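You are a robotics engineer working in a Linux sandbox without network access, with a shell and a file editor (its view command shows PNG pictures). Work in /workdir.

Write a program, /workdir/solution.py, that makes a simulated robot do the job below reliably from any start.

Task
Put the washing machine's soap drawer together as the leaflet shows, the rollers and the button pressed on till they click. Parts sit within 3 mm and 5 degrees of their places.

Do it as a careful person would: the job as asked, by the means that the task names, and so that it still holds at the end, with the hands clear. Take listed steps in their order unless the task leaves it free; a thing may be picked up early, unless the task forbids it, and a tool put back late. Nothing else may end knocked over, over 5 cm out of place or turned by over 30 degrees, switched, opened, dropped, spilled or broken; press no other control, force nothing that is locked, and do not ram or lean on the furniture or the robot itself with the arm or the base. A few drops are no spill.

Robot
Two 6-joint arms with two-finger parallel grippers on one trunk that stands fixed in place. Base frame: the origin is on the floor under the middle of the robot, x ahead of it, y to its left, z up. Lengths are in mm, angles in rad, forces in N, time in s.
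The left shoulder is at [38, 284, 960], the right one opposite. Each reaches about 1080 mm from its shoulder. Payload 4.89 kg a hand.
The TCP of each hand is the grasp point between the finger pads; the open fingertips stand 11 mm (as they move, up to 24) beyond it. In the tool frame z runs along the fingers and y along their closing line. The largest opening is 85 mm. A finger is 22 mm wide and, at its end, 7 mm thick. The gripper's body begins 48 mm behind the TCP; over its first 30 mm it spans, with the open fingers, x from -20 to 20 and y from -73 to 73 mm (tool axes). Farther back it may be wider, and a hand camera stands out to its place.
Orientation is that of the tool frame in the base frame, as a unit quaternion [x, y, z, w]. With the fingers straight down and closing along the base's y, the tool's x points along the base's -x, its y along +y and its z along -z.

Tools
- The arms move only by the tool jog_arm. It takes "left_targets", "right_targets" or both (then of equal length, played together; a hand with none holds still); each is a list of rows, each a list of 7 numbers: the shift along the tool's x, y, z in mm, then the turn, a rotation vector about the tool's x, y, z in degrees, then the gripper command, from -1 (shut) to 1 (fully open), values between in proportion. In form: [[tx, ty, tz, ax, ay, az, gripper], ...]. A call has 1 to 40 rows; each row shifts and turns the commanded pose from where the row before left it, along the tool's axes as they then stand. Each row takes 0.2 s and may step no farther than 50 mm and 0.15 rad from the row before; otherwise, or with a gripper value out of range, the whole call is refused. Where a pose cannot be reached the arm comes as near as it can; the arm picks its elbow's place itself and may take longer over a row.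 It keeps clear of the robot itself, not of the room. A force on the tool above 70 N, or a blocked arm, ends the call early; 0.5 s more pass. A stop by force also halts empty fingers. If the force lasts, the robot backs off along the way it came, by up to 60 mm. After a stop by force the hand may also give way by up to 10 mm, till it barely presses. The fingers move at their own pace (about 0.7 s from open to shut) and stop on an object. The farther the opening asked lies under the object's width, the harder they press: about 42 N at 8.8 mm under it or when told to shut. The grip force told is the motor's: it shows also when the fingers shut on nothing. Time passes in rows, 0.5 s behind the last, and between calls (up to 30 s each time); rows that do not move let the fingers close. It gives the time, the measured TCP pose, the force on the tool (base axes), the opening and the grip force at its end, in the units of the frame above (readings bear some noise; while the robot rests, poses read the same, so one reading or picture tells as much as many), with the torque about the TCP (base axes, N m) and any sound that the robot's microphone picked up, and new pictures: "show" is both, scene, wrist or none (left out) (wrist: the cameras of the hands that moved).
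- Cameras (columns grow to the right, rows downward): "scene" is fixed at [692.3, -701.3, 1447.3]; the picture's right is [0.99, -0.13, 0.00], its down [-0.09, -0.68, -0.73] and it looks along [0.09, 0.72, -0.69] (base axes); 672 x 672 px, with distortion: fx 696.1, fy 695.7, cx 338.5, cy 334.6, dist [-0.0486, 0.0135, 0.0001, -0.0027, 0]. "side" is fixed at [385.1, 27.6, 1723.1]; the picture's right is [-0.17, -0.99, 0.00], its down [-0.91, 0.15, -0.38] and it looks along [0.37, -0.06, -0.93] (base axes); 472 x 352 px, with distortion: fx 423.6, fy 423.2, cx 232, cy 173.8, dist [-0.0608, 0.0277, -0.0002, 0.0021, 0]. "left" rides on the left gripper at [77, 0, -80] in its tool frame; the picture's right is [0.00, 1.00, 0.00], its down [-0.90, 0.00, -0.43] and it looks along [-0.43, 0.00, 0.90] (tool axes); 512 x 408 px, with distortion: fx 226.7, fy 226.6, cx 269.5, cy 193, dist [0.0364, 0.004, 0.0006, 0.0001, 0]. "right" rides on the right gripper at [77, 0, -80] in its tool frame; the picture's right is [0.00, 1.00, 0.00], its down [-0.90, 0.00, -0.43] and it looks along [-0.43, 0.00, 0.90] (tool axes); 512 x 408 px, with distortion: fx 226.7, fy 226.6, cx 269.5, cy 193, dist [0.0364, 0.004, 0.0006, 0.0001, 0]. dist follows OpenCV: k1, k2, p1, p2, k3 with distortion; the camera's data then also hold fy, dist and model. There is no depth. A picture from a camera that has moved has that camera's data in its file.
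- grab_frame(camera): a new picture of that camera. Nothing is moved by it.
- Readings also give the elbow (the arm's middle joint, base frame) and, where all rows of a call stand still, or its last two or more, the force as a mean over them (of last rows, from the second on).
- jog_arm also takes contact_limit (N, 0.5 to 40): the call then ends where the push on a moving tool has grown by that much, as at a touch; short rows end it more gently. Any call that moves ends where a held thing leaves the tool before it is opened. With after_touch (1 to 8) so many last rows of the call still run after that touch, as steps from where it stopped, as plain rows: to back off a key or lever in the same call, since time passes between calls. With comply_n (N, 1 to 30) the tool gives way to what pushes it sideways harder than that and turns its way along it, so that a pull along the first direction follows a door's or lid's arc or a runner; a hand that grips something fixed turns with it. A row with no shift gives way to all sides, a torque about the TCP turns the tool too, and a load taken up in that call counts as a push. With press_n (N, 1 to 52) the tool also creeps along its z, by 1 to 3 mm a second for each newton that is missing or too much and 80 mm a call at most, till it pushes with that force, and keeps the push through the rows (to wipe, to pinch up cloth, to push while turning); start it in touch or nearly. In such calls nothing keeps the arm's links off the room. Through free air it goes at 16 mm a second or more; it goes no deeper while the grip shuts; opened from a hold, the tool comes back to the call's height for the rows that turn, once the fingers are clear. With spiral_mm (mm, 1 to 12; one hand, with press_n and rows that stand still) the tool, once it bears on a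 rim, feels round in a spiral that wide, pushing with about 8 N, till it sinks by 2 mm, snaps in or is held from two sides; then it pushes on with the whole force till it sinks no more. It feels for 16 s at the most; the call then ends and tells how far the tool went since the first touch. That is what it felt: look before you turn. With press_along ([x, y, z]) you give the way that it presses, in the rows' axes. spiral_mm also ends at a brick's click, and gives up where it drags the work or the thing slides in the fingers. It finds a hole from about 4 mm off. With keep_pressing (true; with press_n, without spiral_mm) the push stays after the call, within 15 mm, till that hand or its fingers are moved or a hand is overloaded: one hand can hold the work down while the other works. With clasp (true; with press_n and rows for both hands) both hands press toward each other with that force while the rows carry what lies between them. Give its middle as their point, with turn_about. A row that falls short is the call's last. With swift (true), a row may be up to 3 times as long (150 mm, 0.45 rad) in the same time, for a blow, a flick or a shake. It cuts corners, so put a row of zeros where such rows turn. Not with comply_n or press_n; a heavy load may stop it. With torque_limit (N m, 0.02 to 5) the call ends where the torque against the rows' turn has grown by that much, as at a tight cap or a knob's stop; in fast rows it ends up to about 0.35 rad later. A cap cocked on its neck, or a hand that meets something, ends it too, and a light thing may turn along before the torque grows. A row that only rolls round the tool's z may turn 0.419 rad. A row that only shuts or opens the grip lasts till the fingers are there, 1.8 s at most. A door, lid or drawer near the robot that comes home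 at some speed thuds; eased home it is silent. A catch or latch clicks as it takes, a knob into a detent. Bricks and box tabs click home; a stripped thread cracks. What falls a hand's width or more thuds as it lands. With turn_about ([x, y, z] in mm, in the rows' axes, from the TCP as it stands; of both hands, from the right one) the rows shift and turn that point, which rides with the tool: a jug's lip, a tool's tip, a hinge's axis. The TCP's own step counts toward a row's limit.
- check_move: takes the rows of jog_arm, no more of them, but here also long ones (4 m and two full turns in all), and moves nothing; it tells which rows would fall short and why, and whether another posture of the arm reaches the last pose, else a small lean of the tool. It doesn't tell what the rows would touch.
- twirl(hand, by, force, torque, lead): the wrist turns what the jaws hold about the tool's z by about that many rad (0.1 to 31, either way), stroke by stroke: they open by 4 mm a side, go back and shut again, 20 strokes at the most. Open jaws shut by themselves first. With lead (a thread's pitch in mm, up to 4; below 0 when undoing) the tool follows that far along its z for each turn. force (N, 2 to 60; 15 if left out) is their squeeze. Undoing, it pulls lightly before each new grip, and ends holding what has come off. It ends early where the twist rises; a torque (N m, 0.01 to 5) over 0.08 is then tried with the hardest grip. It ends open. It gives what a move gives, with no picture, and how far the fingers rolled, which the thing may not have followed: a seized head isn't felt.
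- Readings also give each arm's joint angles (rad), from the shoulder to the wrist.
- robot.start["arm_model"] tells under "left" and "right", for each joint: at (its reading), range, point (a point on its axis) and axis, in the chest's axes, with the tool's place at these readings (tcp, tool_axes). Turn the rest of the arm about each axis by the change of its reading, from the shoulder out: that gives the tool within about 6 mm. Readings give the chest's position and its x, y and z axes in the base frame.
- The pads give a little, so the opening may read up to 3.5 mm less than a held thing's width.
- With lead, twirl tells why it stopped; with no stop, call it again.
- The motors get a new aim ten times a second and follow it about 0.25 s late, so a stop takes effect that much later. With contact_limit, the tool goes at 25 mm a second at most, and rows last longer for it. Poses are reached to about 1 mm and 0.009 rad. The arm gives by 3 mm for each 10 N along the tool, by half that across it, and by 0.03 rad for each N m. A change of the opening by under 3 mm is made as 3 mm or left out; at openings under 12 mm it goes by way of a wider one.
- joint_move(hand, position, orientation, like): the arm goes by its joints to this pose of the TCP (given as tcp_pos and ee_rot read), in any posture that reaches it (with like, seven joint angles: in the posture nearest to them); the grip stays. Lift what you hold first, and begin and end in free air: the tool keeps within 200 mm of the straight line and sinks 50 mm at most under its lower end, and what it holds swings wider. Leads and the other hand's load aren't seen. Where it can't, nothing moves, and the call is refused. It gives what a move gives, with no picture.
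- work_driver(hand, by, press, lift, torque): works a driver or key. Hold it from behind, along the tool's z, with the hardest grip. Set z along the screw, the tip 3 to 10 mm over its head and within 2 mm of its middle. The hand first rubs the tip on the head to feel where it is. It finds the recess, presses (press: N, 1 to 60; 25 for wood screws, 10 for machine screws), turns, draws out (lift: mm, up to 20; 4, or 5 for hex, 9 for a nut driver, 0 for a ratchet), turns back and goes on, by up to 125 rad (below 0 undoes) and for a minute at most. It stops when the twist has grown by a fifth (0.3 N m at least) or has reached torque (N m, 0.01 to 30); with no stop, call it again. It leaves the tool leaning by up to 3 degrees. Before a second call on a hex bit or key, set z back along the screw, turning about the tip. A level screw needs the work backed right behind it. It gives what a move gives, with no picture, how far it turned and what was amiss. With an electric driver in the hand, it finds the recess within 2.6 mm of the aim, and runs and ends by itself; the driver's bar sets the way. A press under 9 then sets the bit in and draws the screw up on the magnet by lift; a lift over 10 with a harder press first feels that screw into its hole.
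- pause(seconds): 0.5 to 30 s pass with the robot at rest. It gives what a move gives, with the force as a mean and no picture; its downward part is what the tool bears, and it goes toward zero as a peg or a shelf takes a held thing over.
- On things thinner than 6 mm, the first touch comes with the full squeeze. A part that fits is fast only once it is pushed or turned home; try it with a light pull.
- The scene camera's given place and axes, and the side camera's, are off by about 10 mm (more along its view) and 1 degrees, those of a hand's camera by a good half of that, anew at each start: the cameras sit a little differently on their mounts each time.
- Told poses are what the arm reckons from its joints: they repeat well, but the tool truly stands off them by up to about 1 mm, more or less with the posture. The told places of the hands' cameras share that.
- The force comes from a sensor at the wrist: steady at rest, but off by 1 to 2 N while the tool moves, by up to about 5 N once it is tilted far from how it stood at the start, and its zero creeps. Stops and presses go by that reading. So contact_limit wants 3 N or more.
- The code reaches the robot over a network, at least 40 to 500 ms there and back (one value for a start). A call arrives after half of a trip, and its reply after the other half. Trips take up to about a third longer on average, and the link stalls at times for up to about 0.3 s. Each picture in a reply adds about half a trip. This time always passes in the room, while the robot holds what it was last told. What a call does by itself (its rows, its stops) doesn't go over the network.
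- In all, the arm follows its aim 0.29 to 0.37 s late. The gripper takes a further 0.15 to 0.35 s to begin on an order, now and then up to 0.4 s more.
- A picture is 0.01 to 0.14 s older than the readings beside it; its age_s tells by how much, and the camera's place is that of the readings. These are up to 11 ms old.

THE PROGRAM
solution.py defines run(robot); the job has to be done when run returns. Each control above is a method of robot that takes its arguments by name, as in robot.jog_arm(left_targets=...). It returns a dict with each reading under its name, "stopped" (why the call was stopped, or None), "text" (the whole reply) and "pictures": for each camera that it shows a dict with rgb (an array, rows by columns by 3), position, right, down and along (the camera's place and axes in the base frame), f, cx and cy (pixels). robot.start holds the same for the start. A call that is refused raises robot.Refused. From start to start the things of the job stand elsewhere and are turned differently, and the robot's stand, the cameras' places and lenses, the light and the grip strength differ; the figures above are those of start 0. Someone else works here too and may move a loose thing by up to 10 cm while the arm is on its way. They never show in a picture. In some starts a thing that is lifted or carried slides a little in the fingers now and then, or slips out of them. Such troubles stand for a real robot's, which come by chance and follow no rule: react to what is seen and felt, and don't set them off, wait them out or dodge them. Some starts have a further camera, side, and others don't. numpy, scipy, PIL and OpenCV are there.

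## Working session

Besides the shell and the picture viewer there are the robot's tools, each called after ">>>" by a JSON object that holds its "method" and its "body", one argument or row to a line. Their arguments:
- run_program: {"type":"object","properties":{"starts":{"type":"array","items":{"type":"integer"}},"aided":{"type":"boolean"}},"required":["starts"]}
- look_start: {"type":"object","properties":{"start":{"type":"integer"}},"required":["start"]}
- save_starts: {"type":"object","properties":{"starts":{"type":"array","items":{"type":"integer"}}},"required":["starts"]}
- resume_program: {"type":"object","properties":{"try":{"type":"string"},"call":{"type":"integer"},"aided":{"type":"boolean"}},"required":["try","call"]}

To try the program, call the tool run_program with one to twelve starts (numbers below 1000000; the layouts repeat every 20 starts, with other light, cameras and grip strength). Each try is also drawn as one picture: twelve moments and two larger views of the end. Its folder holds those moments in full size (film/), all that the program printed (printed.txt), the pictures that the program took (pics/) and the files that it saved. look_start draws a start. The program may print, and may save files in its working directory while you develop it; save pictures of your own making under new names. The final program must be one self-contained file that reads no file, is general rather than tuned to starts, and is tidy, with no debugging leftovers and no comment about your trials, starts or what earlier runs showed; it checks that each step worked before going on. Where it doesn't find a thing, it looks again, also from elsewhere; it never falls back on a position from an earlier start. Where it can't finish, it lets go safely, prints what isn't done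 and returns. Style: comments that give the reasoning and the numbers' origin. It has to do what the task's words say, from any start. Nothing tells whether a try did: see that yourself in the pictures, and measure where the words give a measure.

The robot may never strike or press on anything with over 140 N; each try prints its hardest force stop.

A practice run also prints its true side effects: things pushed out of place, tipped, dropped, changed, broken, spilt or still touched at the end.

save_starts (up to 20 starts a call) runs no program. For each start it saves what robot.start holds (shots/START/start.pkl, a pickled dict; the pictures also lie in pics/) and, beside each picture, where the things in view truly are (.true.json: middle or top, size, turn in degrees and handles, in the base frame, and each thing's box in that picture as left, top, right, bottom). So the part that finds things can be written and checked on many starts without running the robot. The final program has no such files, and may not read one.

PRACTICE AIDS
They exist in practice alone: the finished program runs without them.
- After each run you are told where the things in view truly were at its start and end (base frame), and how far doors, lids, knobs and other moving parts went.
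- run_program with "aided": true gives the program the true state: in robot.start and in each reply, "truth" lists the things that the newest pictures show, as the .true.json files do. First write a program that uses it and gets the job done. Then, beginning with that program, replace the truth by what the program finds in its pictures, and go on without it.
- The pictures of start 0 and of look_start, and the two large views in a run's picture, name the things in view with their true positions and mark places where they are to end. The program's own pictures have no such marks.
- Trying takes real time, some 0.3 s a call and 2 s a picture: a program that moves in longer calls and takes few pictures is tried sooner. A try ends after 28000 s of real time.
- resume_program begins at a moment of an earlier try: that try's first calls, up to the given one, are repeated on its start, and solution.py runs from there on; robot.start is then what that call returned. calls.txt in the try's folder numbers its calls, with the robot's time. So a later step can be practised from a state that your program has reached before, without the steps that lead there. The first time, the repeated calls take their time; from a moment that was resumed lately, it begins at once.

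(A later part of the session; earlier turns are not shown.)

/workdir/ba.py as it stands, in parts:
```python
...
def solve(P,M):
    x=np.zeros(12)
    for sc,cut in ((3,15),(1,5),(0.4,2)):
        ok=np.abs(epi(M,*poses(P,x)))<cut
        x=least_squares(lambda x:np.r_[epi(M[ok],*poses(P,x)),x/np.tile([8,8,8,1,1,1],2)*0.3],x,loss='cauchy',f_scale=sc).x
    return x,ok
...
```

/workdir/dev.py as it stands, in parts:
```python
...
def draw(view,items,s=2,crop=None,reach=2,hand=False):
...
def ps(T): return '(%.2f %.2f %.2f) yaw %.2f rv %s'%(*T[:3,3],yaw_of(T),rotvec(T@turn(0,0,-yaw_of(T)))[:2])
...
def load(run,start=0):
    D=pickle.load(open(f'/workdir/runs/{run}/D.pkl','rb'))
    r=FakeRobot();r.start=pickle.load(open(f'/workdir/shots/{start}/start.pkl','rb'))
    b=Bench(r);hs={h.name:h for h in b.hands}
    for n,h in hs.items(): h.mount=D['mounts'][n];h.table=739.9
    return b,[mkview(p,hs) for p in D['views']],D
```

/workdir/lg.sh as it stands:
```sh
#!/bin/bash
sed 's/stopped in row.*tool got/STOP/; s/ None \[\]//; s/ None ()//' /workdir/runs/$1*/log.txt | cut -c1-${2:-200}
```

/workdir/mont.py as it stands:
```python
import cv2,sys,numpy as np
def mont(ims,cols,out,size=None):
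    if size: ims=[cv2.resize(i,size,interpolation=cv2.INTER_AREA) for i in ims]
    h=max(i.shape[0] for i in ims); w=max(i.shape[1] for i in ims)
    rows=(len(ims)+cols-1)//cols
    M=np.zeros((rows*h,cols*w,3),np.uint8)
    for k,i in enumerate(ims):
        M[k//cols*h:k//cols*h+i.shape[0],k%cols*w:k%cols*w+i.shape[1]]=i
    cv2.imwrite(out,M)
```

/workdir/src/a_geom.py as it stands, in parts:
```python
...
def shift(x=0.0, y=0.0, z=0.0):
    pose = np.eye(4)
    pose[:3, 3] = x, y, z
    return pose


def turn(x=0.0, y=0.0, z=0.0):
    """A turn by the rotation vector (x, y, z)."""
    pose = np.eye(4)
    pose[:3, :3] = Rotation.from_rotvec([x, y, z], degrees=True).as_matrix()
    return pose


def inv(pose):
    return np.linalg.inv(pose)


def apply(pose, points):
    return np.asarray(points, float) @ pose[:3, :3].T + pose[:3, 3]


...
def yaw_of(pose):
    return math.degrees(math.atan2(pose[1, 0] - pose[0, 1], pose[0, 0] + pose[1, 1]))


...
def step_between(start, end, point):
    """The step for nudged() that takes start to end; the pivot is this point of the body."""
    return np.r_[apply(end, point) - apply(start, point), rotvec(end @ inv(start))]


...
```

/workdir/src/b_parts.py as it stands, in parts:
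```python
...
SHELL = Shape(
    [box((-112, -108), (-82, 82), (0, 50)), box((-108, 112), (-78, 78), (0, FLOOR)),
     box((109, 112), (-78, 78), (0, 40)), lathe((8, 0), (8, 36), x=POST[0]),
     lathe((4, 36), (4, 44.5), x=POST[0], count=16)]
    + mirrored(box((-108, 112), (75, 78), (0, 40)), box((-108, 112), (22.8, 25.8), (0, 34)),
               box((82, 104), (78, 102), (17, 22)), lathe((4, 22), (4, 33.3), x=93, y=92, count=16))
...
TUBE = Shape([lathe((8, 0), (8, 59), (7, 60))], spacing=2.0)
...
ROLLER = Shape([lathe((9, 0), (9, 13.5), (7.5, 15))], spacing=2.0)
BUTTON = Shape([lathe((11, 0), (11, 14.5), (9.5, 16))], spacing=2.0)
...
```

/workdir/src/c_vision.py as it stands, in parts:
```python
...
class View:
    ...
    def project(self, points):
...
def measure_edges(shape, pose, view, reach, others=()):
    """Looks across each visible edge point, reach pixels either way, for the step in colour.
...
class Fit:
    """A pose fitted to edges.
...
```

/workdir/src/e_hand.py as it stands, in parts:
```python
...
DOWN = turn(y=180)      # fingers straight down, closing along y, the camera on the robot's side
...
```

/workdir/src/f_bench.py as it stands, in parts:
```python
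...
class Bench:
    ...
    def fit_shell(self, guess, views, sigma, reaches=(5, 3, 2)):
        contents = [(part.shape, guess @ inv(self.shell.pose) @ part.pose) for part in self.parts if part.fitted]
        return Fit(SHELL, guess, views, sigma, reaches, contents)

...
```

```bash
cd /workdir && ./lg.sh 012 170; cat runs/012_start12/printed.txt
```

```text
[-1] checkpoint 260 left roller
[-1] ===== left roller left 4.60 <-9.3 0.0 30.8 yaw 0.0 lean [  0. -24.]>
[0] confirm 0.79 0.79 92 <702.24 -301.84 741.33 yaw -2.62 rv [-0. -0.]>
[1] confirm 0.77 0.77 82 <702.32 -302.84 742.07 yaw -2.65 rv [-0. -0.]>
[1] gripped 17.80 [-0.1 -0.7  2.3] [ 0.1  -0.14 -0.36  0.15 -0.14  0.01]
[2] held 0.77 52 [-1.22  0.26  0.18  0.01  1.15 -0.01] 17.80
[2] seat 0.51 0 (0 0)
[3] held 0.76 51 [-0.14 -0.14  0.34  0.01  0.4  -0.01] 17.80
[3] shell 0.96 550 [-0.22 -0.86 -1.07 -0.18  0.19  0.01]
[4] held 0.77 52 [-0.05  0.08  0.02  0.   -0.04 -0.  ] 17.80
[4] shell 0.87 404 [ 0.2  -1.59 -0.35 -0.08 -0.04 -0.11]
[4] lowered True <0.53 0.50 10.89 yaw -0.36 rv [-0.03 -0.04]> [ 0.5 -0.1  0.2] STOP
[4]    push <823.7 117.5 801.9 yaw -90.6 lean [-25.7   0.5]> [ 0.5 -0.1  0.2] 0 17.80
[4]    push <823.7 117.7 799.1 yaw -90.6 lean [-25.8   0.5]> [0.5 0.  0.4] 0 17.80
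[4]    push <823.5 117.9 796.2 yaw -90.6 lean [-25.8   0.5]> [0.4 0.1 0.2] 0 17.80
[4]    push <823.5 117.9 796.2 yaw -90.6 lean [-25.8   0.5]> [0.4 0.1 0.2] 0 17.80
[4]    push <823.8 118.0 794.6 yaw -90.6 lean [-25.8   0.5]> [0.5 0.  0.8] 0 17.80
[4]    push <823.9 117.6 793.0 yaw -90.7 lean [-25.7   0.4]> [-0.2  0.2  3.8] 0 17.80
[4]    push <824.0 117.7 792.8 yaw -90.7 lean [-25.9   0.4]> [-2.   0.4  8.8] 0 17.80
[4] pushed True <0.44 0.87 1.85 yaw -0.43 rv [ 0.07 -0.3 ]>
[6] shell 0.91 1372 [ 0.36  1.99  0.44  0.04  0.04 -0.08]
[6] inspect 0.71 0.87 178 [ 0.32  0.11  2.1  -1.37 -0.07 -0.17]
[7] shell 0.91 396 [-0.68  0.45  0.37 -0.04 -0.11 -0.11]
[7] touch left 0.09 <823.2 108.9 800.1 yaw -0.4 lean [-0.1  0.1]> 2.00
[7]    push <823.7 108.5 802.1 yaw -0.5 lean [-0.2  0.1]> [-0.1  0.2  1. ] 0 0.00
[7]    push <823.5 109.0 801.9 yaw -0.5 lean [-0.3  0. ]> [-0.2 -0.5  4.9] 0 0.00
[7]    push <823.7 108.8 801.7 yaw -0.5 lean [-0.2  0. ]> [-1.6  0.5  8.6] 0 0.00
[7]    push <823.5 108.4 801.3 yaw -0.5 lean [-0.2 -0.1]> [-0.8  0.9 12.2] 0 0.00
[7]    push <823.5 108.5 800.4 yaw -0.5 lean [-0.2  0. ]> [-4.3  1.9 17.3] 1 0.00
[7]    push <823.4 108.6 800.3 yaw -0.5 lean [-0.3 -0.2]> [-1.6  0.2 20.1] 1 0.00
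[7]    push <823.5 108.7 800.2 yaw -0.5 lean [-0.3 -0.3]> [-3.9  1.7 26.9] 1 0.00
[7]    push <823.5 109.6 799.8 yaw -0.5 lean [-0.2 -0.3]> [-4.1  2.8 28.8] 1 0.00
[7]    push <823.6 110.7 799.3 yaw -0.5 lean [-0.1 -0.5]> [-3.   5.1 31.2] 1 0.00
[7]    push <823.5 111.8 798.6 yaw -0.2 lean [-0.  -0.6]> [-2.7  7.1 34.9] 1 0.00
[7]    push <823.7 114.7 796.9 yaw -0.3 lean [ 0.2 -0.5]> [-4.  10.9 36.6] 1 0.00
[7] pressed -3.20 [-4.  10.9 36.6] 1
[9] shell 0.77 883 [ 2.06  1.63 -1.03  0.07 -0.07  0.44]
[9] inspect 0.74 0.78 156 [-0.37  0.05  0.69  1.53 -1.    0.26]
[9] checkpoint 299 right roller
[9] ===== right roller right 1.78 <-0.0 0.0 28.4 yaw 0.0 lean [ 0. -0.]>
[10] confirm 0.91 0.91 76 <685.64 -182.11 742.13 yaw -1.68 rv [-0.  0.]>
[11] confirm 0.96 0.96 92 <686.64 -181.84 742.54 yaw -2.44 rv [-0. -0.]>
[11] gripped 17.80 [ 0.1 -0.1  0.2] [ 0.26 -0.59  0.71 -0.1  -0.13 -0.24]
[12] held 0.82 61 [-0.48  0.34  1.86  0.01  0.98 -0.  ] 17.80
[12] seat 0.55 0 (0 0)
[13] held 0.71 63 [-0.79 -0.33  0.55 -0.02  0.48  0.  ] 17.80
[13] shell 0.92 513 [0.05 0.02 1.49 0.37 0.03 0.15]
[14] held 0.70 61 [-0.39  0.4   0.5  -0.    0.21 -0.  ] 17.80
[14] shell 0.93 250 [-0.29  1.38 -0.48  0.33 -0.07 -0.07]
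[14] lowered True <0.15 -0.56 1.11 yaw 0.09 rv [-0.09 -0.02]> [ 0.2 -0.2  1.5] STOP
[14]    push <825.3 -73.8 793.1 yaw 90.2 lean [ 2.3 -0.1]> [ 0.2 -0.2  1.5] 0 17.80
[14]    push <825.4 -73.8 792.8 yaw 90.2 lean [ 2.3 -0.1]> [-1.  -1.   6.4] 0 17.80
[14] pushed True <0.15 -0.66 0.81 yaw 0.09 rv [-0.09 -0.02]>
[16] shell 0.87 1197 [ 0.44 -1.87  1.08 -0.36 -0.02  0.07]
[16] inspect 0.95 0.89 156 [ 0.17 -0.17  1.6   0.11  0.22 -0.33]
[17] shell 0.99 356 [-0.17 -0.03 -0.35 -0.13  0.01  0.07]
[17] touch right 0.10 <824.9 -73.1 800.9 yaw 0.2 lean [0.2 0. ]> 1.38
[17]    push <825.1 -73.3 802.3 yaw 0.0 lean [0.2 0.3]> [ 0.2 -0.3  1. ] 0 0.00
[17]    push <825.2 -73.2 802.2 yaw 0.0 lean [0.2 0.2]> [-0.9 -1.   5.3] 0 0.00
[17]    push <825.2 -73.2 802.0 yaw 0.0 lean [0.2 0.2]> [-2.1 -1.6  9.4] 0 0.00
[17]    push <825.1 -73.2 801.9 yaw 0.0 lean [ 0.3 -0.2]> [-0.7 -0.7 12. ] 0 0.00
[17]    push <825.0 -72.9 801.8 yaw 0.0 lean [ 0.3 -0.3]> [-1.9 -1.1 17.2] 0 0.00
[17]    push <825.1 -72.8 801.7 yaw 0.0 lean [ 0.3 -0.3]> [-2.9 -1.4 21. ] 0 0.00
[17]    push <825.1 -72.8 801.6 yaw 0.0 lean [ 0.5 -0.5]> [-1.4 -0.7 23.9] 0 0.00
[17]    push <824.9 -72.8 800.6 yaw 0.0 lean [ 0.5 -0.5]> [-2.9 -1.8 27.7] 1 0.00
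[17]    push <825.4 -73.5 800.4 yaw 0.0 lean [ 0.3 -0.6]> [-3.1 -3.2 31.2] 1 0.00
[17]    push <825.4 -74.9 799.8 yaw -0.0 lean [ 0.2 -0.6]> [-3.7 -5.2 34.4] 1 0.00
[17]    push <825.6 -76.1 799.1 yaw 0.0 lean [ 0.1 -0.7]> [-4.  -7.8 37.7] 1 0.00
[17]    push <825.8 -79.0 797.4 yaw -0.1 lean [-0.1 -0.8]> [ -2.3 -12.1  39.3] 1 0.00
[17] pressed -3.52 [ -2.3 -12.1  39.3] 1
[19] shell 0.87 800 [ 2.45 -1.03 -0.65 -0.16  0.11 -0.3 ]
[19] inspect 0.89 0.82 142 [-0.12 -0.37 -0.74 -0.71  1.35 -0.05]
[19] checkpoint 335 button
[19] ===== button right 1.68 <-0.0 0.0 28.3 yaw 0.0 lean [ 0. -0.]>
[20] confirm 0.67 0.67 76 <693.28 -241.08 744.62 yaw 1.41 rv [-0. -0.]>
[21] confirm 0.81 0.90 92 <693.52 -241.59 743.81 yaw 1.34 rv [-0. -0.]>
[21] gripped 22.00 [-0.2  0.2  1.1] [ 0.16  0.07 -0.1   0.12  0.   -0.28]
[22] held 0.79 63 [-0.4   0.24  0.35  0.02  0.66 -0.  ] 22.00
[22] seat 0.53 0 (0 0)
[23] held 0.80 61 [-0.25  0.27  0.42  0.03  0.59 -0.  ] 22.00
[23] shell 0.82 389 [-0.25 -0.    0.82  0.03 -0.08 -0.1 ]
[24] held 0.79 63 [-0.25 -0.09  0.3   0.01  0.42 -0.  ] 22.00
[24] shell 0.96 262 [-0.12  0.04 -0.2   0.03 -0.07  0.04]
[24] lowered True <0.06 -0.60 -0.21 yaw 0.15 rv [ 0.1  -0.02]> [-0.3  0.6  1.1] STOP
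[24]    push <822.1 16.3 805.7 yaw -0.0 lean [ 0.2 -1.7]> [-0.3  0.6  1.1] 1 22.00
[24]    push <822.2 16.7 805.5 yaw -0.1 lean [ 0.2 -1.8]> [-0.3 -1.   5.3] 1 22.00
[24]    push <822.4 16.8 805.4 yaw 0.0 lean [ 0.2 -1.8]> [-1.9 -0.2  9. ] 1 22.00
[24]    push <822.4 16.7 805.3 yaw -0.0 lean [ 0.3 -2.1]> [-0.8  0.2 11.8] 1 22.00
[24]    push <822.4 16.7 805.2 yaw -0.0 lean [ 0.3 -2.1]> [-2.1 -0.5 17. ] 1 22.00
[24] pushed True <0.53 -0.14 -0.70 yaw 0.15 rv [ 0.22 -0.36]>
[26] shell 0.93 628 [-1.07  0.03 -0.05 -0.   -0.04 -0.07]
[26] inspect 0.79 0.59 177 [-0.19  0.3   1.82 -1.1   0.69 -0.43]
[27] shell 0.93 361 [-0.72 -0.2  -0.96 -0.03  0.08  0.02]
[27] touch left 0.09 <821.8 17.2 815.2 yaw -15.2 lean [ 0. -0.]> 2.04
[27]    push <822.2 17.5 817.2 yaw -15.3 lean [ 0.2 -0. ]> [-0.4 -0.6  1.2] 1 0.00
[27]    push <821.8 17.3 817.1 yaw -15.3 lean [ 0.1 -0.2]> [-0.4 -0.4  5.6] 1 0.00
[27]    push <822.1 17.1 817.0 yaw -15.3 lean [ 0.1 -0.2]> [-1.5 -0.4  9.3] 1 0.00
[27]    push <822.3 16.8 816.7 yaw -15.3 lean [ 0.1 -0.4]> [-0.9  0.5 12.4] 1 0.00
[27]    push <822.2 16.9 816.6 yaw -15.3 lean [ 0.  -0.6]> [-0.6 -0.8 17.6] 1 0.00
[27]    push <822.2 17.0 816.5 yaw -15.3 lean [ 0.  -0.6]> [-1.2 -0.6 21.1] 1 0.00
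[27]    push <822.2 17.1 815.6 yaw -15.3 lean [ 0.2 -0.5]> [-3.9  2.2 25.5] 2 0.00
[27]    push <822.1 17.2 815.6 yaw -15.3 lean [ 0.  -0.6]> [-3.   0.6 28.8] 2 0.00
[27]    push <822.2 17.2 815.5 yaw -15.3 lean [ 0.  -0.6]> [-4.4  1.2 33.9] 2 0.00
[27]    push <822.1 17.1 815.5 yaw -15.3 lean [ 0.1 -0.8]> [-2.9  1.5 37.3] 2 0.00
[27]    push <822.2 17.0 815.5 yaw -15.3 lean [ 0.1 -0.8]> [-3.8  2.1 40.7] 2 0.00
[27]    push <822.2 17.1 815.4 yaw -15.3 lean [-0.  -0.9]> [-4.2  0.9 45.3] 2 0.00
[27]    push <822.1 17.0 815.4 yaw -15.3 lean [-0.  -1.2]> [-3.   1.7 48.5] 2 0.00
[27]    push <822.1 17.0 815.3 yaw -15.3 lean [-0.  -1.2]> [-4.3  2.4 53.9] 2 0.00
[27]    push <822.1 17.0 815.3 yaw -15.4 lean [-0.2 -1.2]> [-4.   0.6 56.6] 2 0.00
[27] pressed 0.14 [-4.   0.6 56.6] 1
[29] shell 0.94 703 [ 0.54  0.01  0.32 -0.13  0.03 -0.16]
[29] inspect 0.81 0.58 173 [-0.03 -0.08  0.84 -0.68  0.27  0.23]
[29] checkpoint 377 panel
[29] ===== panel right 1.74 <-4.5 -0.0 78.5 yaw 90.0 lean [ 0. -0.]>
[30] confirm 0.79 0.98 144 <820.09 -223.94 744.28 yaw 7.59 rv [ 0.01 -0.01]>
[31] confirm 0.73 0.94 181 <820.00 -223.69 744.69 yaw 7.69 rv [ 0.02 -0.01]>
[31] gripped 11.90 [0.1 0.  0.9] [-0.07 -0.41  0.03 -0.01 -0.16 -0.27]
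[32] held 0.84 100 [-0.26  0.29  0.08  0.09 -0.35 -0.08] 11.90
[32] seat 0.27 0 (0 0)
[33] held 0.78 96 [-0.04  0.22 -1.05  0.02 -0.83 -0.06] 11.90
[33] shell 0.82 422 [ 0.36 -0.45  0.61  0.14 -0.08 -0.2 ]
[34] held 0.85 98 [-0.03  0.21  0.69 -0.02  0.98  0.07] 11.90
[34] shell 0.85 311 [-0.18  0.28  0.26  0.03 -0.04  0.25]
[34] lowered False <0.11 0.69 0.74 yaw 0.21 rv [0.13 0.16]> [-0.6 -0.7  3.4] None
[34]    push <614.7 18.1 819.5 yaw 89.8 lean [0.  0.2]> [-0.6 -0.7  3.4] 1 11.90
[34]    push <614.8 18.3 819.5 yaw 89.8 lean [0.  0.2]> [-2.5 -1.  10. ] 1 11.90
[34]    push <614.7 18.3 819.4 yaw 89.8 lean [ 0. -0.]> [-1.4  1.2 13.4] 1 11.90
[34]    push <614.7 18.3 819.4 yaw 89.8 lean [-0.  -0.2]> [-2.  -1.9 17.6] 1 11.90
[34] pushed True <0.55 0.89 0.66 yaw 0.21 rv [ 0.13 -0.16]>
[36] shell 0.92 708 [ 0.4  -0.36 -0.21 -0.04  0.04  0.06]
[36] inspect 0.90 1.00 300 [ 0.4   0.27  0.53  0.69  0.41 -0.02]
```

```bash
cd /workdir && cat > t9.py <<'E'
from dev import *
def level(p,z): return shift(*p[:2,3],z)@turn(z=yaw_of(p))
for run,groups in (('011_start12',[(12,16,17),(20,24,25),(28,32,33),(36,40,41),(44,48,49),(52,56,57),(60,64,65),(68,72,73),(79,83,84),(89,93,94),(99,103,104)]),('012_start12',[(9,13,14),(19,23,24),(29,33,34)])):
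  b,V,D=load(run,12);S=pickle.load(open(f'runs/{run}/S.pkl','rb'));cps=sorted(S)[1:]
  for (v,h,l),n in zip(groups,cps):
    s=S[n];b.shell.pose=s['shell']
    for hh,d in zip(b.hands,s['hands']): hh.table=d['table']
    for p,(pose,f) in zip(b.parts,s['parts']): p.pose,p.fitted=pose,f
    ref=b.fit_shell(level(s['shell'],V[v].hand.table),[V[v-1],V[v]],(3,3,.1,.02,.02,1.5))
    part=[p for p in b.parts if not p.fitted][0];pt=(inv(b.shell.pose)@part.home)[:3,3]+[0,0,part.entry]
    out='%-22s %s q%.2f'%(part.name,V[v].hand.name[0]+V[h].hand.name[0],ref.quality)
    for sig in ((3,3,1,.15,.15,1.5),(3,3,.1,.02,.02,1.5)):
        out+=' ||'
        for k in (h,l):
            f=b.fit_shell(level(ref.pose,V[k].hand.table),[V[k]],sig)
            out+=' q%.2f %s'%(f.quality,step_between(ref.pose,f.pose,pt)[[0,1,2,5]].round(1))
    print(out)
print([h.table for h in b.hands])
E
python t9.py
```

```text
blue insert            ll q0.78 || q0.65 [-0.1  0.3  0.   0. ] q0.71 [-0.   0.2  0.3  0. ] || q0.65 [-0.1  0.3 -0.1  0. ] q0.69 [0.  0.2 0.1 0. ]
tube in the pink insert ll q0.96 || q0.90 [-0.1  0.2  0.4  0. ] q0.89 [ 0.2 -0.   0.4  0. ] || q0.89 [-0.   0.2  0.2  0. ] q0.90 [ 0.3 -0.1  0.2  0. ]
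tube in the blue insert ll q0.93 || q0.92 [-0.2  0.1  0.2  0. ] q0.94 [-0.2 -0.1  0.1  0. ] || q0.93 [-0.1  0.1 -0.   0. ] q0.94 [-0.2 -0.1 -0.   0. ]
pink cover             ll q0.94 || q0.80 [-0.3 -0.1 -0.1  0. ] q0.73 [-0.  -0.2 -0.   0. ] || q0.80 [-0.3 -0.1 -0.2  0. ] q0.73 [ 0.1 -0.2 -0.1  0. ]
blue cover             ll q0.95 || q0.83 [-0.   0.1  0.   0.1] q0.83 [-0.1 -0.1  0.3  0.1] || q0.84 [-0.   0.1  0.   0.1] q0.83 [-0.1 -0.1  0.1  0.1]
comb                   lr q0.95 || q0.87 [ 0.6 -0.4  0.9  0.1] q0.93 [ 0.3 -0.2  0.9 -0. ] || q0.87 [ 0.6 -0.4  0.7  0. ] q0.93 [ 0.3 -0.1  0.8 -0. ]
flap                   rr q0.89 || q0.88 [ 0.3 -0.1 -0.   0. ] q0.83 [-0.2  0.1 -0.2 -0. ] || q0.87 [ 0.3 -0.  -0.2 -0. ] q0.83 [-0.2  0.1 -0.3 -0. ]
left roller            rl q0.84 || q0.81 [ 0.1 -1.  -1.3  0.1] q0.80 [ 0.3 -1.8 -1.5  0. ] || q0.81 [-0.1 -0.7 -0.8  0.2] q0.84 [ 0.2 -1.1 -0.9  0.2]
right roller           lr q0.88 || q0.87 [-0.4  0.5  0.5 -0.1] q0.86 [-0.6  0.9 -0.1 -0.3] || q0.84 [-0.5  0.5  0.8 -0.1] q0.66 [-0.5  0.7  0.7 -0.3]
button                 rr q0.83 || q0.90 [ 0.2 -0.3  0.2 -0. ] q0.79 [ 0.1 -0.1  0.2 -0. ] || q0.91 [ 0.4 -0.3 -0.1 -0. ] q0.77 [ 0.1 -0.1 -0.1 -0.1]
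panel                  rr q0.91 || q0.68 [ 0.8 -0.1  0.2  0.1] q0.75 [ 0.1 -0.  -0.1  0.1] || q0.72 [ 0.5 -0.  -0.   0. ] q0.75 [ 0.1 -0.  -0.   0.1]
right roller           lr q0.75 || q0.92 [ 0.4 -0.1  0.5  0.1] q0.73 [-0.   0.7  0.2 -0. ] || q0.91 [ 0.4 -0.3  1.1  0.1] q0.66 [0.  0.1 1.  0. ]
button                 rr q0.90 || q0.81 [-0.2 -0.1  0.6 -0.1] q0.83 [-0.3  0.1  0.5 -0. ] || q0.81 [-0.1 -0.   0.3 -0.1] q0.86 [-0.2  0.1  0.3 -0. ]
panel                  lr q0.95 || q0.62 [ 2.5 -0.2  0.4 -0.1] q0.68 [ 1.6 -0.4  0.9  0.1] || q0.67 [ 0.7  0.   0.6 -0.2] q0.67 [ 1.5 -0.3  0.6  0.1]
[np.float64(739.5623829013734), np.float64(740.2638231468476)]
```

```bash
cd /workdir && cat > t10.py <<'E'
from dev import *
def level(p,z): return shift(*p[:2,3],z)@turn(z=yaw_of(p))
b,V,D=load('011_start12',12);s=pickle.load(open(f'runs/011_start12/S.pkl','rb'))[260]
b.shell.pose=s['shell']
for p,(pose,f) in zip(b.parts,s['parts']): p.pose,p.fitted=pose,f
ref=b.fit_shell(level(s['shell'],740.2),[V[67],V[68]],(3,3,.1,.02,.02,1.5)).pose;print(ps(ref))
items=[(SHELL,level(ref,739.8))]+[(p.shape,p.pose) for p in b.parts if p.fitted]
mont([draw(V[k],items,s=2.5) for k in (73,84)],1,'v/a.png')
E
python t10.py
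```

```text
(729.73 17.52 740.35) yaw -0.16 rv [0. 0.]
```

View /workdir/v/a.png

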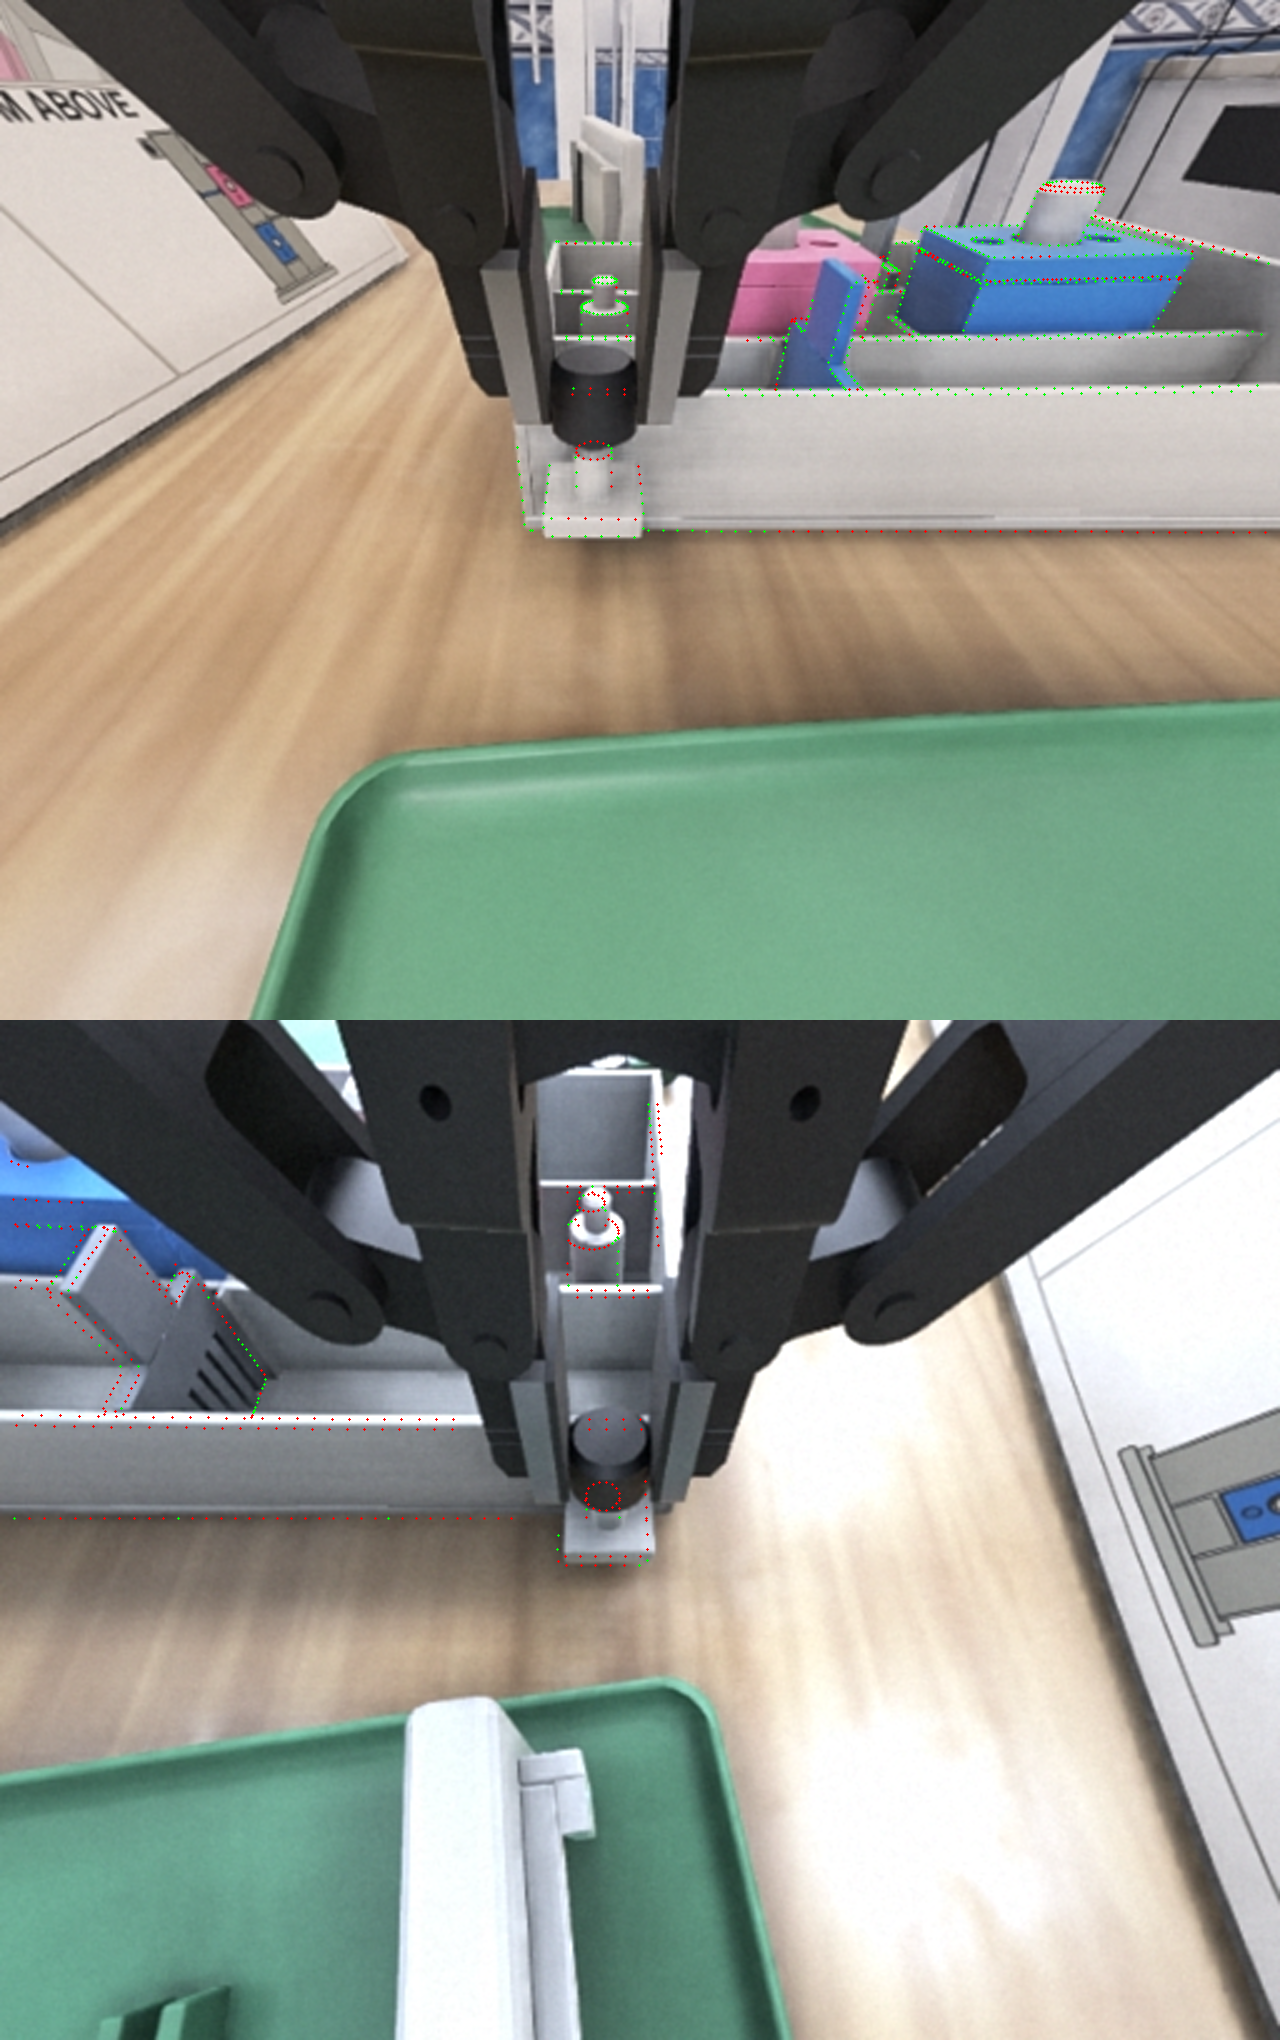

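```bash
cd /workdir && cat > t10.py <<'E'
from dev import *
import collections
def level(p,z): return shift(*p[:2,3],z)@turn(z=yaw_of(p))
G=collections.defaultdict(list)
for run,ks in (('010_start12',list(range(5,13))+list(range(18,26))),('006_start1',list(range(4,12))+list(range(16,24))),('006_start15',list(range(4,12))+list(range(16,24))),('006_start9',list(range(4,12))+list(range(16,24)))):
    b,V,D=load(run,int(run.split('start')[1]))
    sh=D['shell0'] if D.get('shell0') is not None else D['shell']
    for k in ks:
        if k>=len(V): continue
        v=V[k];f=Fit(SHELL,sh,[v],(3,3,1,.15,.15,1.5))
        if f.quality<.6: continue
        pts,ac,m,h=measure_edges(SHELL,f.pose,v,2)
        loc=apply(inv(f.pose),pts)
        idx=[np.abs(SHELL.points-p).sum(1).argmin() for p in loc]
        for i,p,a,mm,hh in zip(idx,pts,ac,m,h):
            if hh<6: continue
            t=np.abs(SHELL.tangents[i]);ax=t.argmax()
            if t[ax]<.99 or SHELL.is_smooth[i]: continue
            key=[round(float(c),1) for c in SHELL.points[i]];key[1]=abs(key[1]);key[ax]='*'
            q=SHELL.points[i].copy();sg=np.array([1,np.sign(q[1]) or 1,1])
            J=[(v.project(p+0.1*sg[j]*f.pose[:3,j])-v.project(p))@a/0.1 for j in range(3)]
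            G[tuple(key)].append(J+[mm])
for k,r in sorted(G.items(),key=lambda kv:-len(kv[1]))[:34]:
    r=np.array(r);x=np.linalg.solve(r[:,:3].T@r[:,:3]+np.eye(3)*len(r)*0.01,r[:,:3].T@r[:,3])
    print(k,len(r),x.round(2),'rms %.2f -> %.2f'%(r[:,3].std(),(r[:,3]-r[:,:3]@x).std()),'mean px %.2f'%np.mean(r[:,3]*np.sign(r[:,:3]@np.where(np.abs(x)==np.abs(x).max(),1,0))))
E
python t10.py
```

```text
('*', 22.8, 34.0) 6458 [-0.   -0.14 -0.01] rms 0.36 -> 0.32 mean px -0.17
('*', 25.8, 34.0) 6389 [-0.    0.05 -0.  ] rms 0.25 -> 0.24 mean px 0.07
('*', 78.0, 40.0) 5844 [-0.    0.05  0.02] rms 0.26 -> 0.25 mean px 0.09
('*', 75.0, 40.0) 5233 [ 0.   -0.05 -0.11] rms 0.32 -> 0.30 mean px -0.13
('*', 17.0, 4.3) 2482 [-0.    0.02 -0.31] rms 0.39 -> 0.38 mean px -0.06
(112.0, '*', 40.0) 2247 [-0.04 -0.    0.31] rms 0.31 -> 0.31 mean px 0.17
(109.0, '*', 40.0) 1673 [ 0.05  0.   -0.39] rms 0.24 -> 0.25 mean px -0.22
(-108.0, '*', 50.0) 1661 [ 0.04  0.   -0.01] rms 0.21 -> 0.22 mean px 0.07
(-112.0, '*', 50.0) 1600 [-0.05  0.   -0.06] rms 0.28 -> 0.28 mean px 0.01
(-18.2, '*', 26.0) 754 [0.02 0.   0.05] rms 0.18 -> 0.18 mean px 0.06
(-21.2, '*', 26.0) 752 [-0.11 -0.    0.2 ] rms 0.26 -> 0.26 mean px -0.06
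(67.8, '*', 26.0) 751 [-0.03 -0.    0.25] rms 0.19 -> 0.18 mean px 0.08
(7.2, '*', 26.0) 742 [ 0.1   0.   -0.15] rms 0.21 -> 0.21 mean px 0.02
(4.2, '*', 26.0) 719 [-0.12  0.    0.2 ] rms 0.38 -> 0.37 mean px -0.06
(-78.8, '*', 26.0) 669 [-0.07  0.    0.14] rms 0.31 -> 0.30 mean px 0.09
(64.8, '*', 26.0) 651 [-0.07  0.   -0.12] rms 0.30 -> 0.31 mean px -0.12
(-81.8, '*', 26.0) 649 [-0.03 -0.   -0.03] rms 0.20 -> 0.20 mean px -0.05
('*', 102.0, 22.0) 528 [ 0.   -0.18  0.33] rms 0.29 -> 0.27 mean px -0.03
(-28.0, '*', 4.3) 477 [-0.01  0.   -0.18] rms 0.30 -> 0.30 mean px -0.06
(58.0, '*', 4.3) 472 [ 0.07 -0.    0.27] rms 0.97 -> 0.97 mean px 0.17
(-72.0, '*', 4.3) 463 [ 0.02 -0.   -0.33] rms 0.32 -> 0.31 mean px -0.10
(82.0, '*', 22.0) 398 [-0.82 -0.    0.97] rms 0.72 -> 0.62 mean px -0.24
(14.0, '*', 4.3) 373 [ 0.02  0.   -1.82] rms 0.62 -> 0.52 mean px -0.31
(104.0, '*', 22.0) 337 [-0.42 -0.    0.48] rms 0.49 -> 0.45 mean px -0.11
(82.0, '*', 17.0) 323 [ 0.69 -0.   -0.77] rms 0.92 -> 0.87 mean px 0.26
(-108.0, 82.0, '*') 261 [ 0.79 -0.34 -0.  ] rms 1.37 -> 1.35 mean px 0.44
('*', 7.9, 36.0) 243 [-0.16  0.19 -0.3 ] rms 0.28 -> 0.19 mean px -0.06
(-112.0, '*', 0.0) 141 [ 0.09  0.   -0.01] rms 0.18 -> 0.18 mean px 0.10
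(82.1, '*', 36.0) 110 [-0.11  0.01 -0.21] rms 0.33 -> 0.24 mean px -0.23
('*', 78.0, 0.0) 102 [ 0.   -1.25  0.06] rms 0.93 -> 0.92 mean px -1.02
(82.0, 102.0, '*') 94 [ 0.61 -0.01  0.  ] rms 0.80 -> 0.68 mean px 0.39
(-112.0, 82.0, '*') 66 [-0.    1.84 -0.  ] rms 1.02 -> 0.50 mean px 0.79
('*', 82.0, 50.0) 64 [-0.   -0.26  1.2 ] rms 0.86 -> 0.85 mean px 0.42
(97.9, '*', 36.0) 29 [ 0.32  0.03 -0.57] rms 0.53 -> 0.50 mean px 0.09
```

```bash
cd /workdir && cat > t11.py <<'E'
from dev import *
b,V,D=load('012_start12',12);b2,V2,_=load('011_start12',12)
ims=[]
def show(sh,v,guess,sig,axes=np.eye(3)):
    f=Fit(sh,guess,[v],sig,(4,3,2),axes=axes);print(f.quality,ps(inv(guess)@f.pose));ims.append(draw(v,[(sh,f.pose)],s=8,crop=480))
for k,sh,p in ((0,ROLLER,(701,-301)),(1,ROLLER,(701,-301)),(10,ROLLER,(685,-182)),(11,ROLLER,(685,-182)),(20,BUTTON,(693,-242)),(21,BUTTON,(693,-242))):
    show(sh,V[k],shift(*p,744),(3,3,.01,.01,.01,.01))
for k,sh,g in ((2,ROLLER,shift(-9.3,0,30.8)@turn(y=-24)@DOWN),(12,ROLLER,shift(0,0,28.7)@DOWN),(13,ROLLER,shift(0,0,28.7)@DOWN),(22,BUTTON,shift(0,0,28.3)@DOWN)):
    show(sh,V[k],V[k].tool@inv(g),(2,2,.01,.01,.01,.01))
show(TUBE,V2[22],shift(656,208,744),(3,3,.01,.01,.01,.01))
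show(TUBE,V2[23],V2[23].tool@inv(shift(0,0,70.5)@DOWN),(2,2,.01,.01,.01,.01))
mont(ims,4,'v/a.png')
E
python t11.py
```

```text
0.7934782608695652 (-0.29 0.81 -0.00) yaw -0.00 rv [-0. -0.]
0.5903614457831325 (-1.08 0.75 -0.00) yaw -0.00 rv [-0. -0.]
0.868421052631579 (0.25 -0.20 -0.00) yaw -0.00 rv [ 0. -0.]
0.8260869565217391 (0.79 -0.02 -0.00) yaw -0.00 rv [-0. -0.]
0.6842105263157895 (0.48 0.89 0.00) yaw 0.00 rv [-0. -0.]
0.8913043478260869 (0.42 0.42 -0.00) yaw 0.00 rv [-0. -0.]
0.8431372549019608 (1.69 0.56 -0.00) yaw 0.00 rv [-0.  0.]
0.6610169491525424 (-0.57 0.68 0.00) yaw -0.00 rv [-0.  0.]
0.6290322580645161 (0.18 -0.00 -0.00) yaw -0.00 rv [0. 0.]
0.873015873015873 (0.12 0.32 -0.00) yaw 0.00 rv [-0.  0.]
0.8188405797101449 (-0.60 0.16 0.00) yaw -0.00 rv [-0. -0.]
0.7411764705882353 (-0.29 0.17 -0.00) yaw 0.00 rv [-0. -0.]
```

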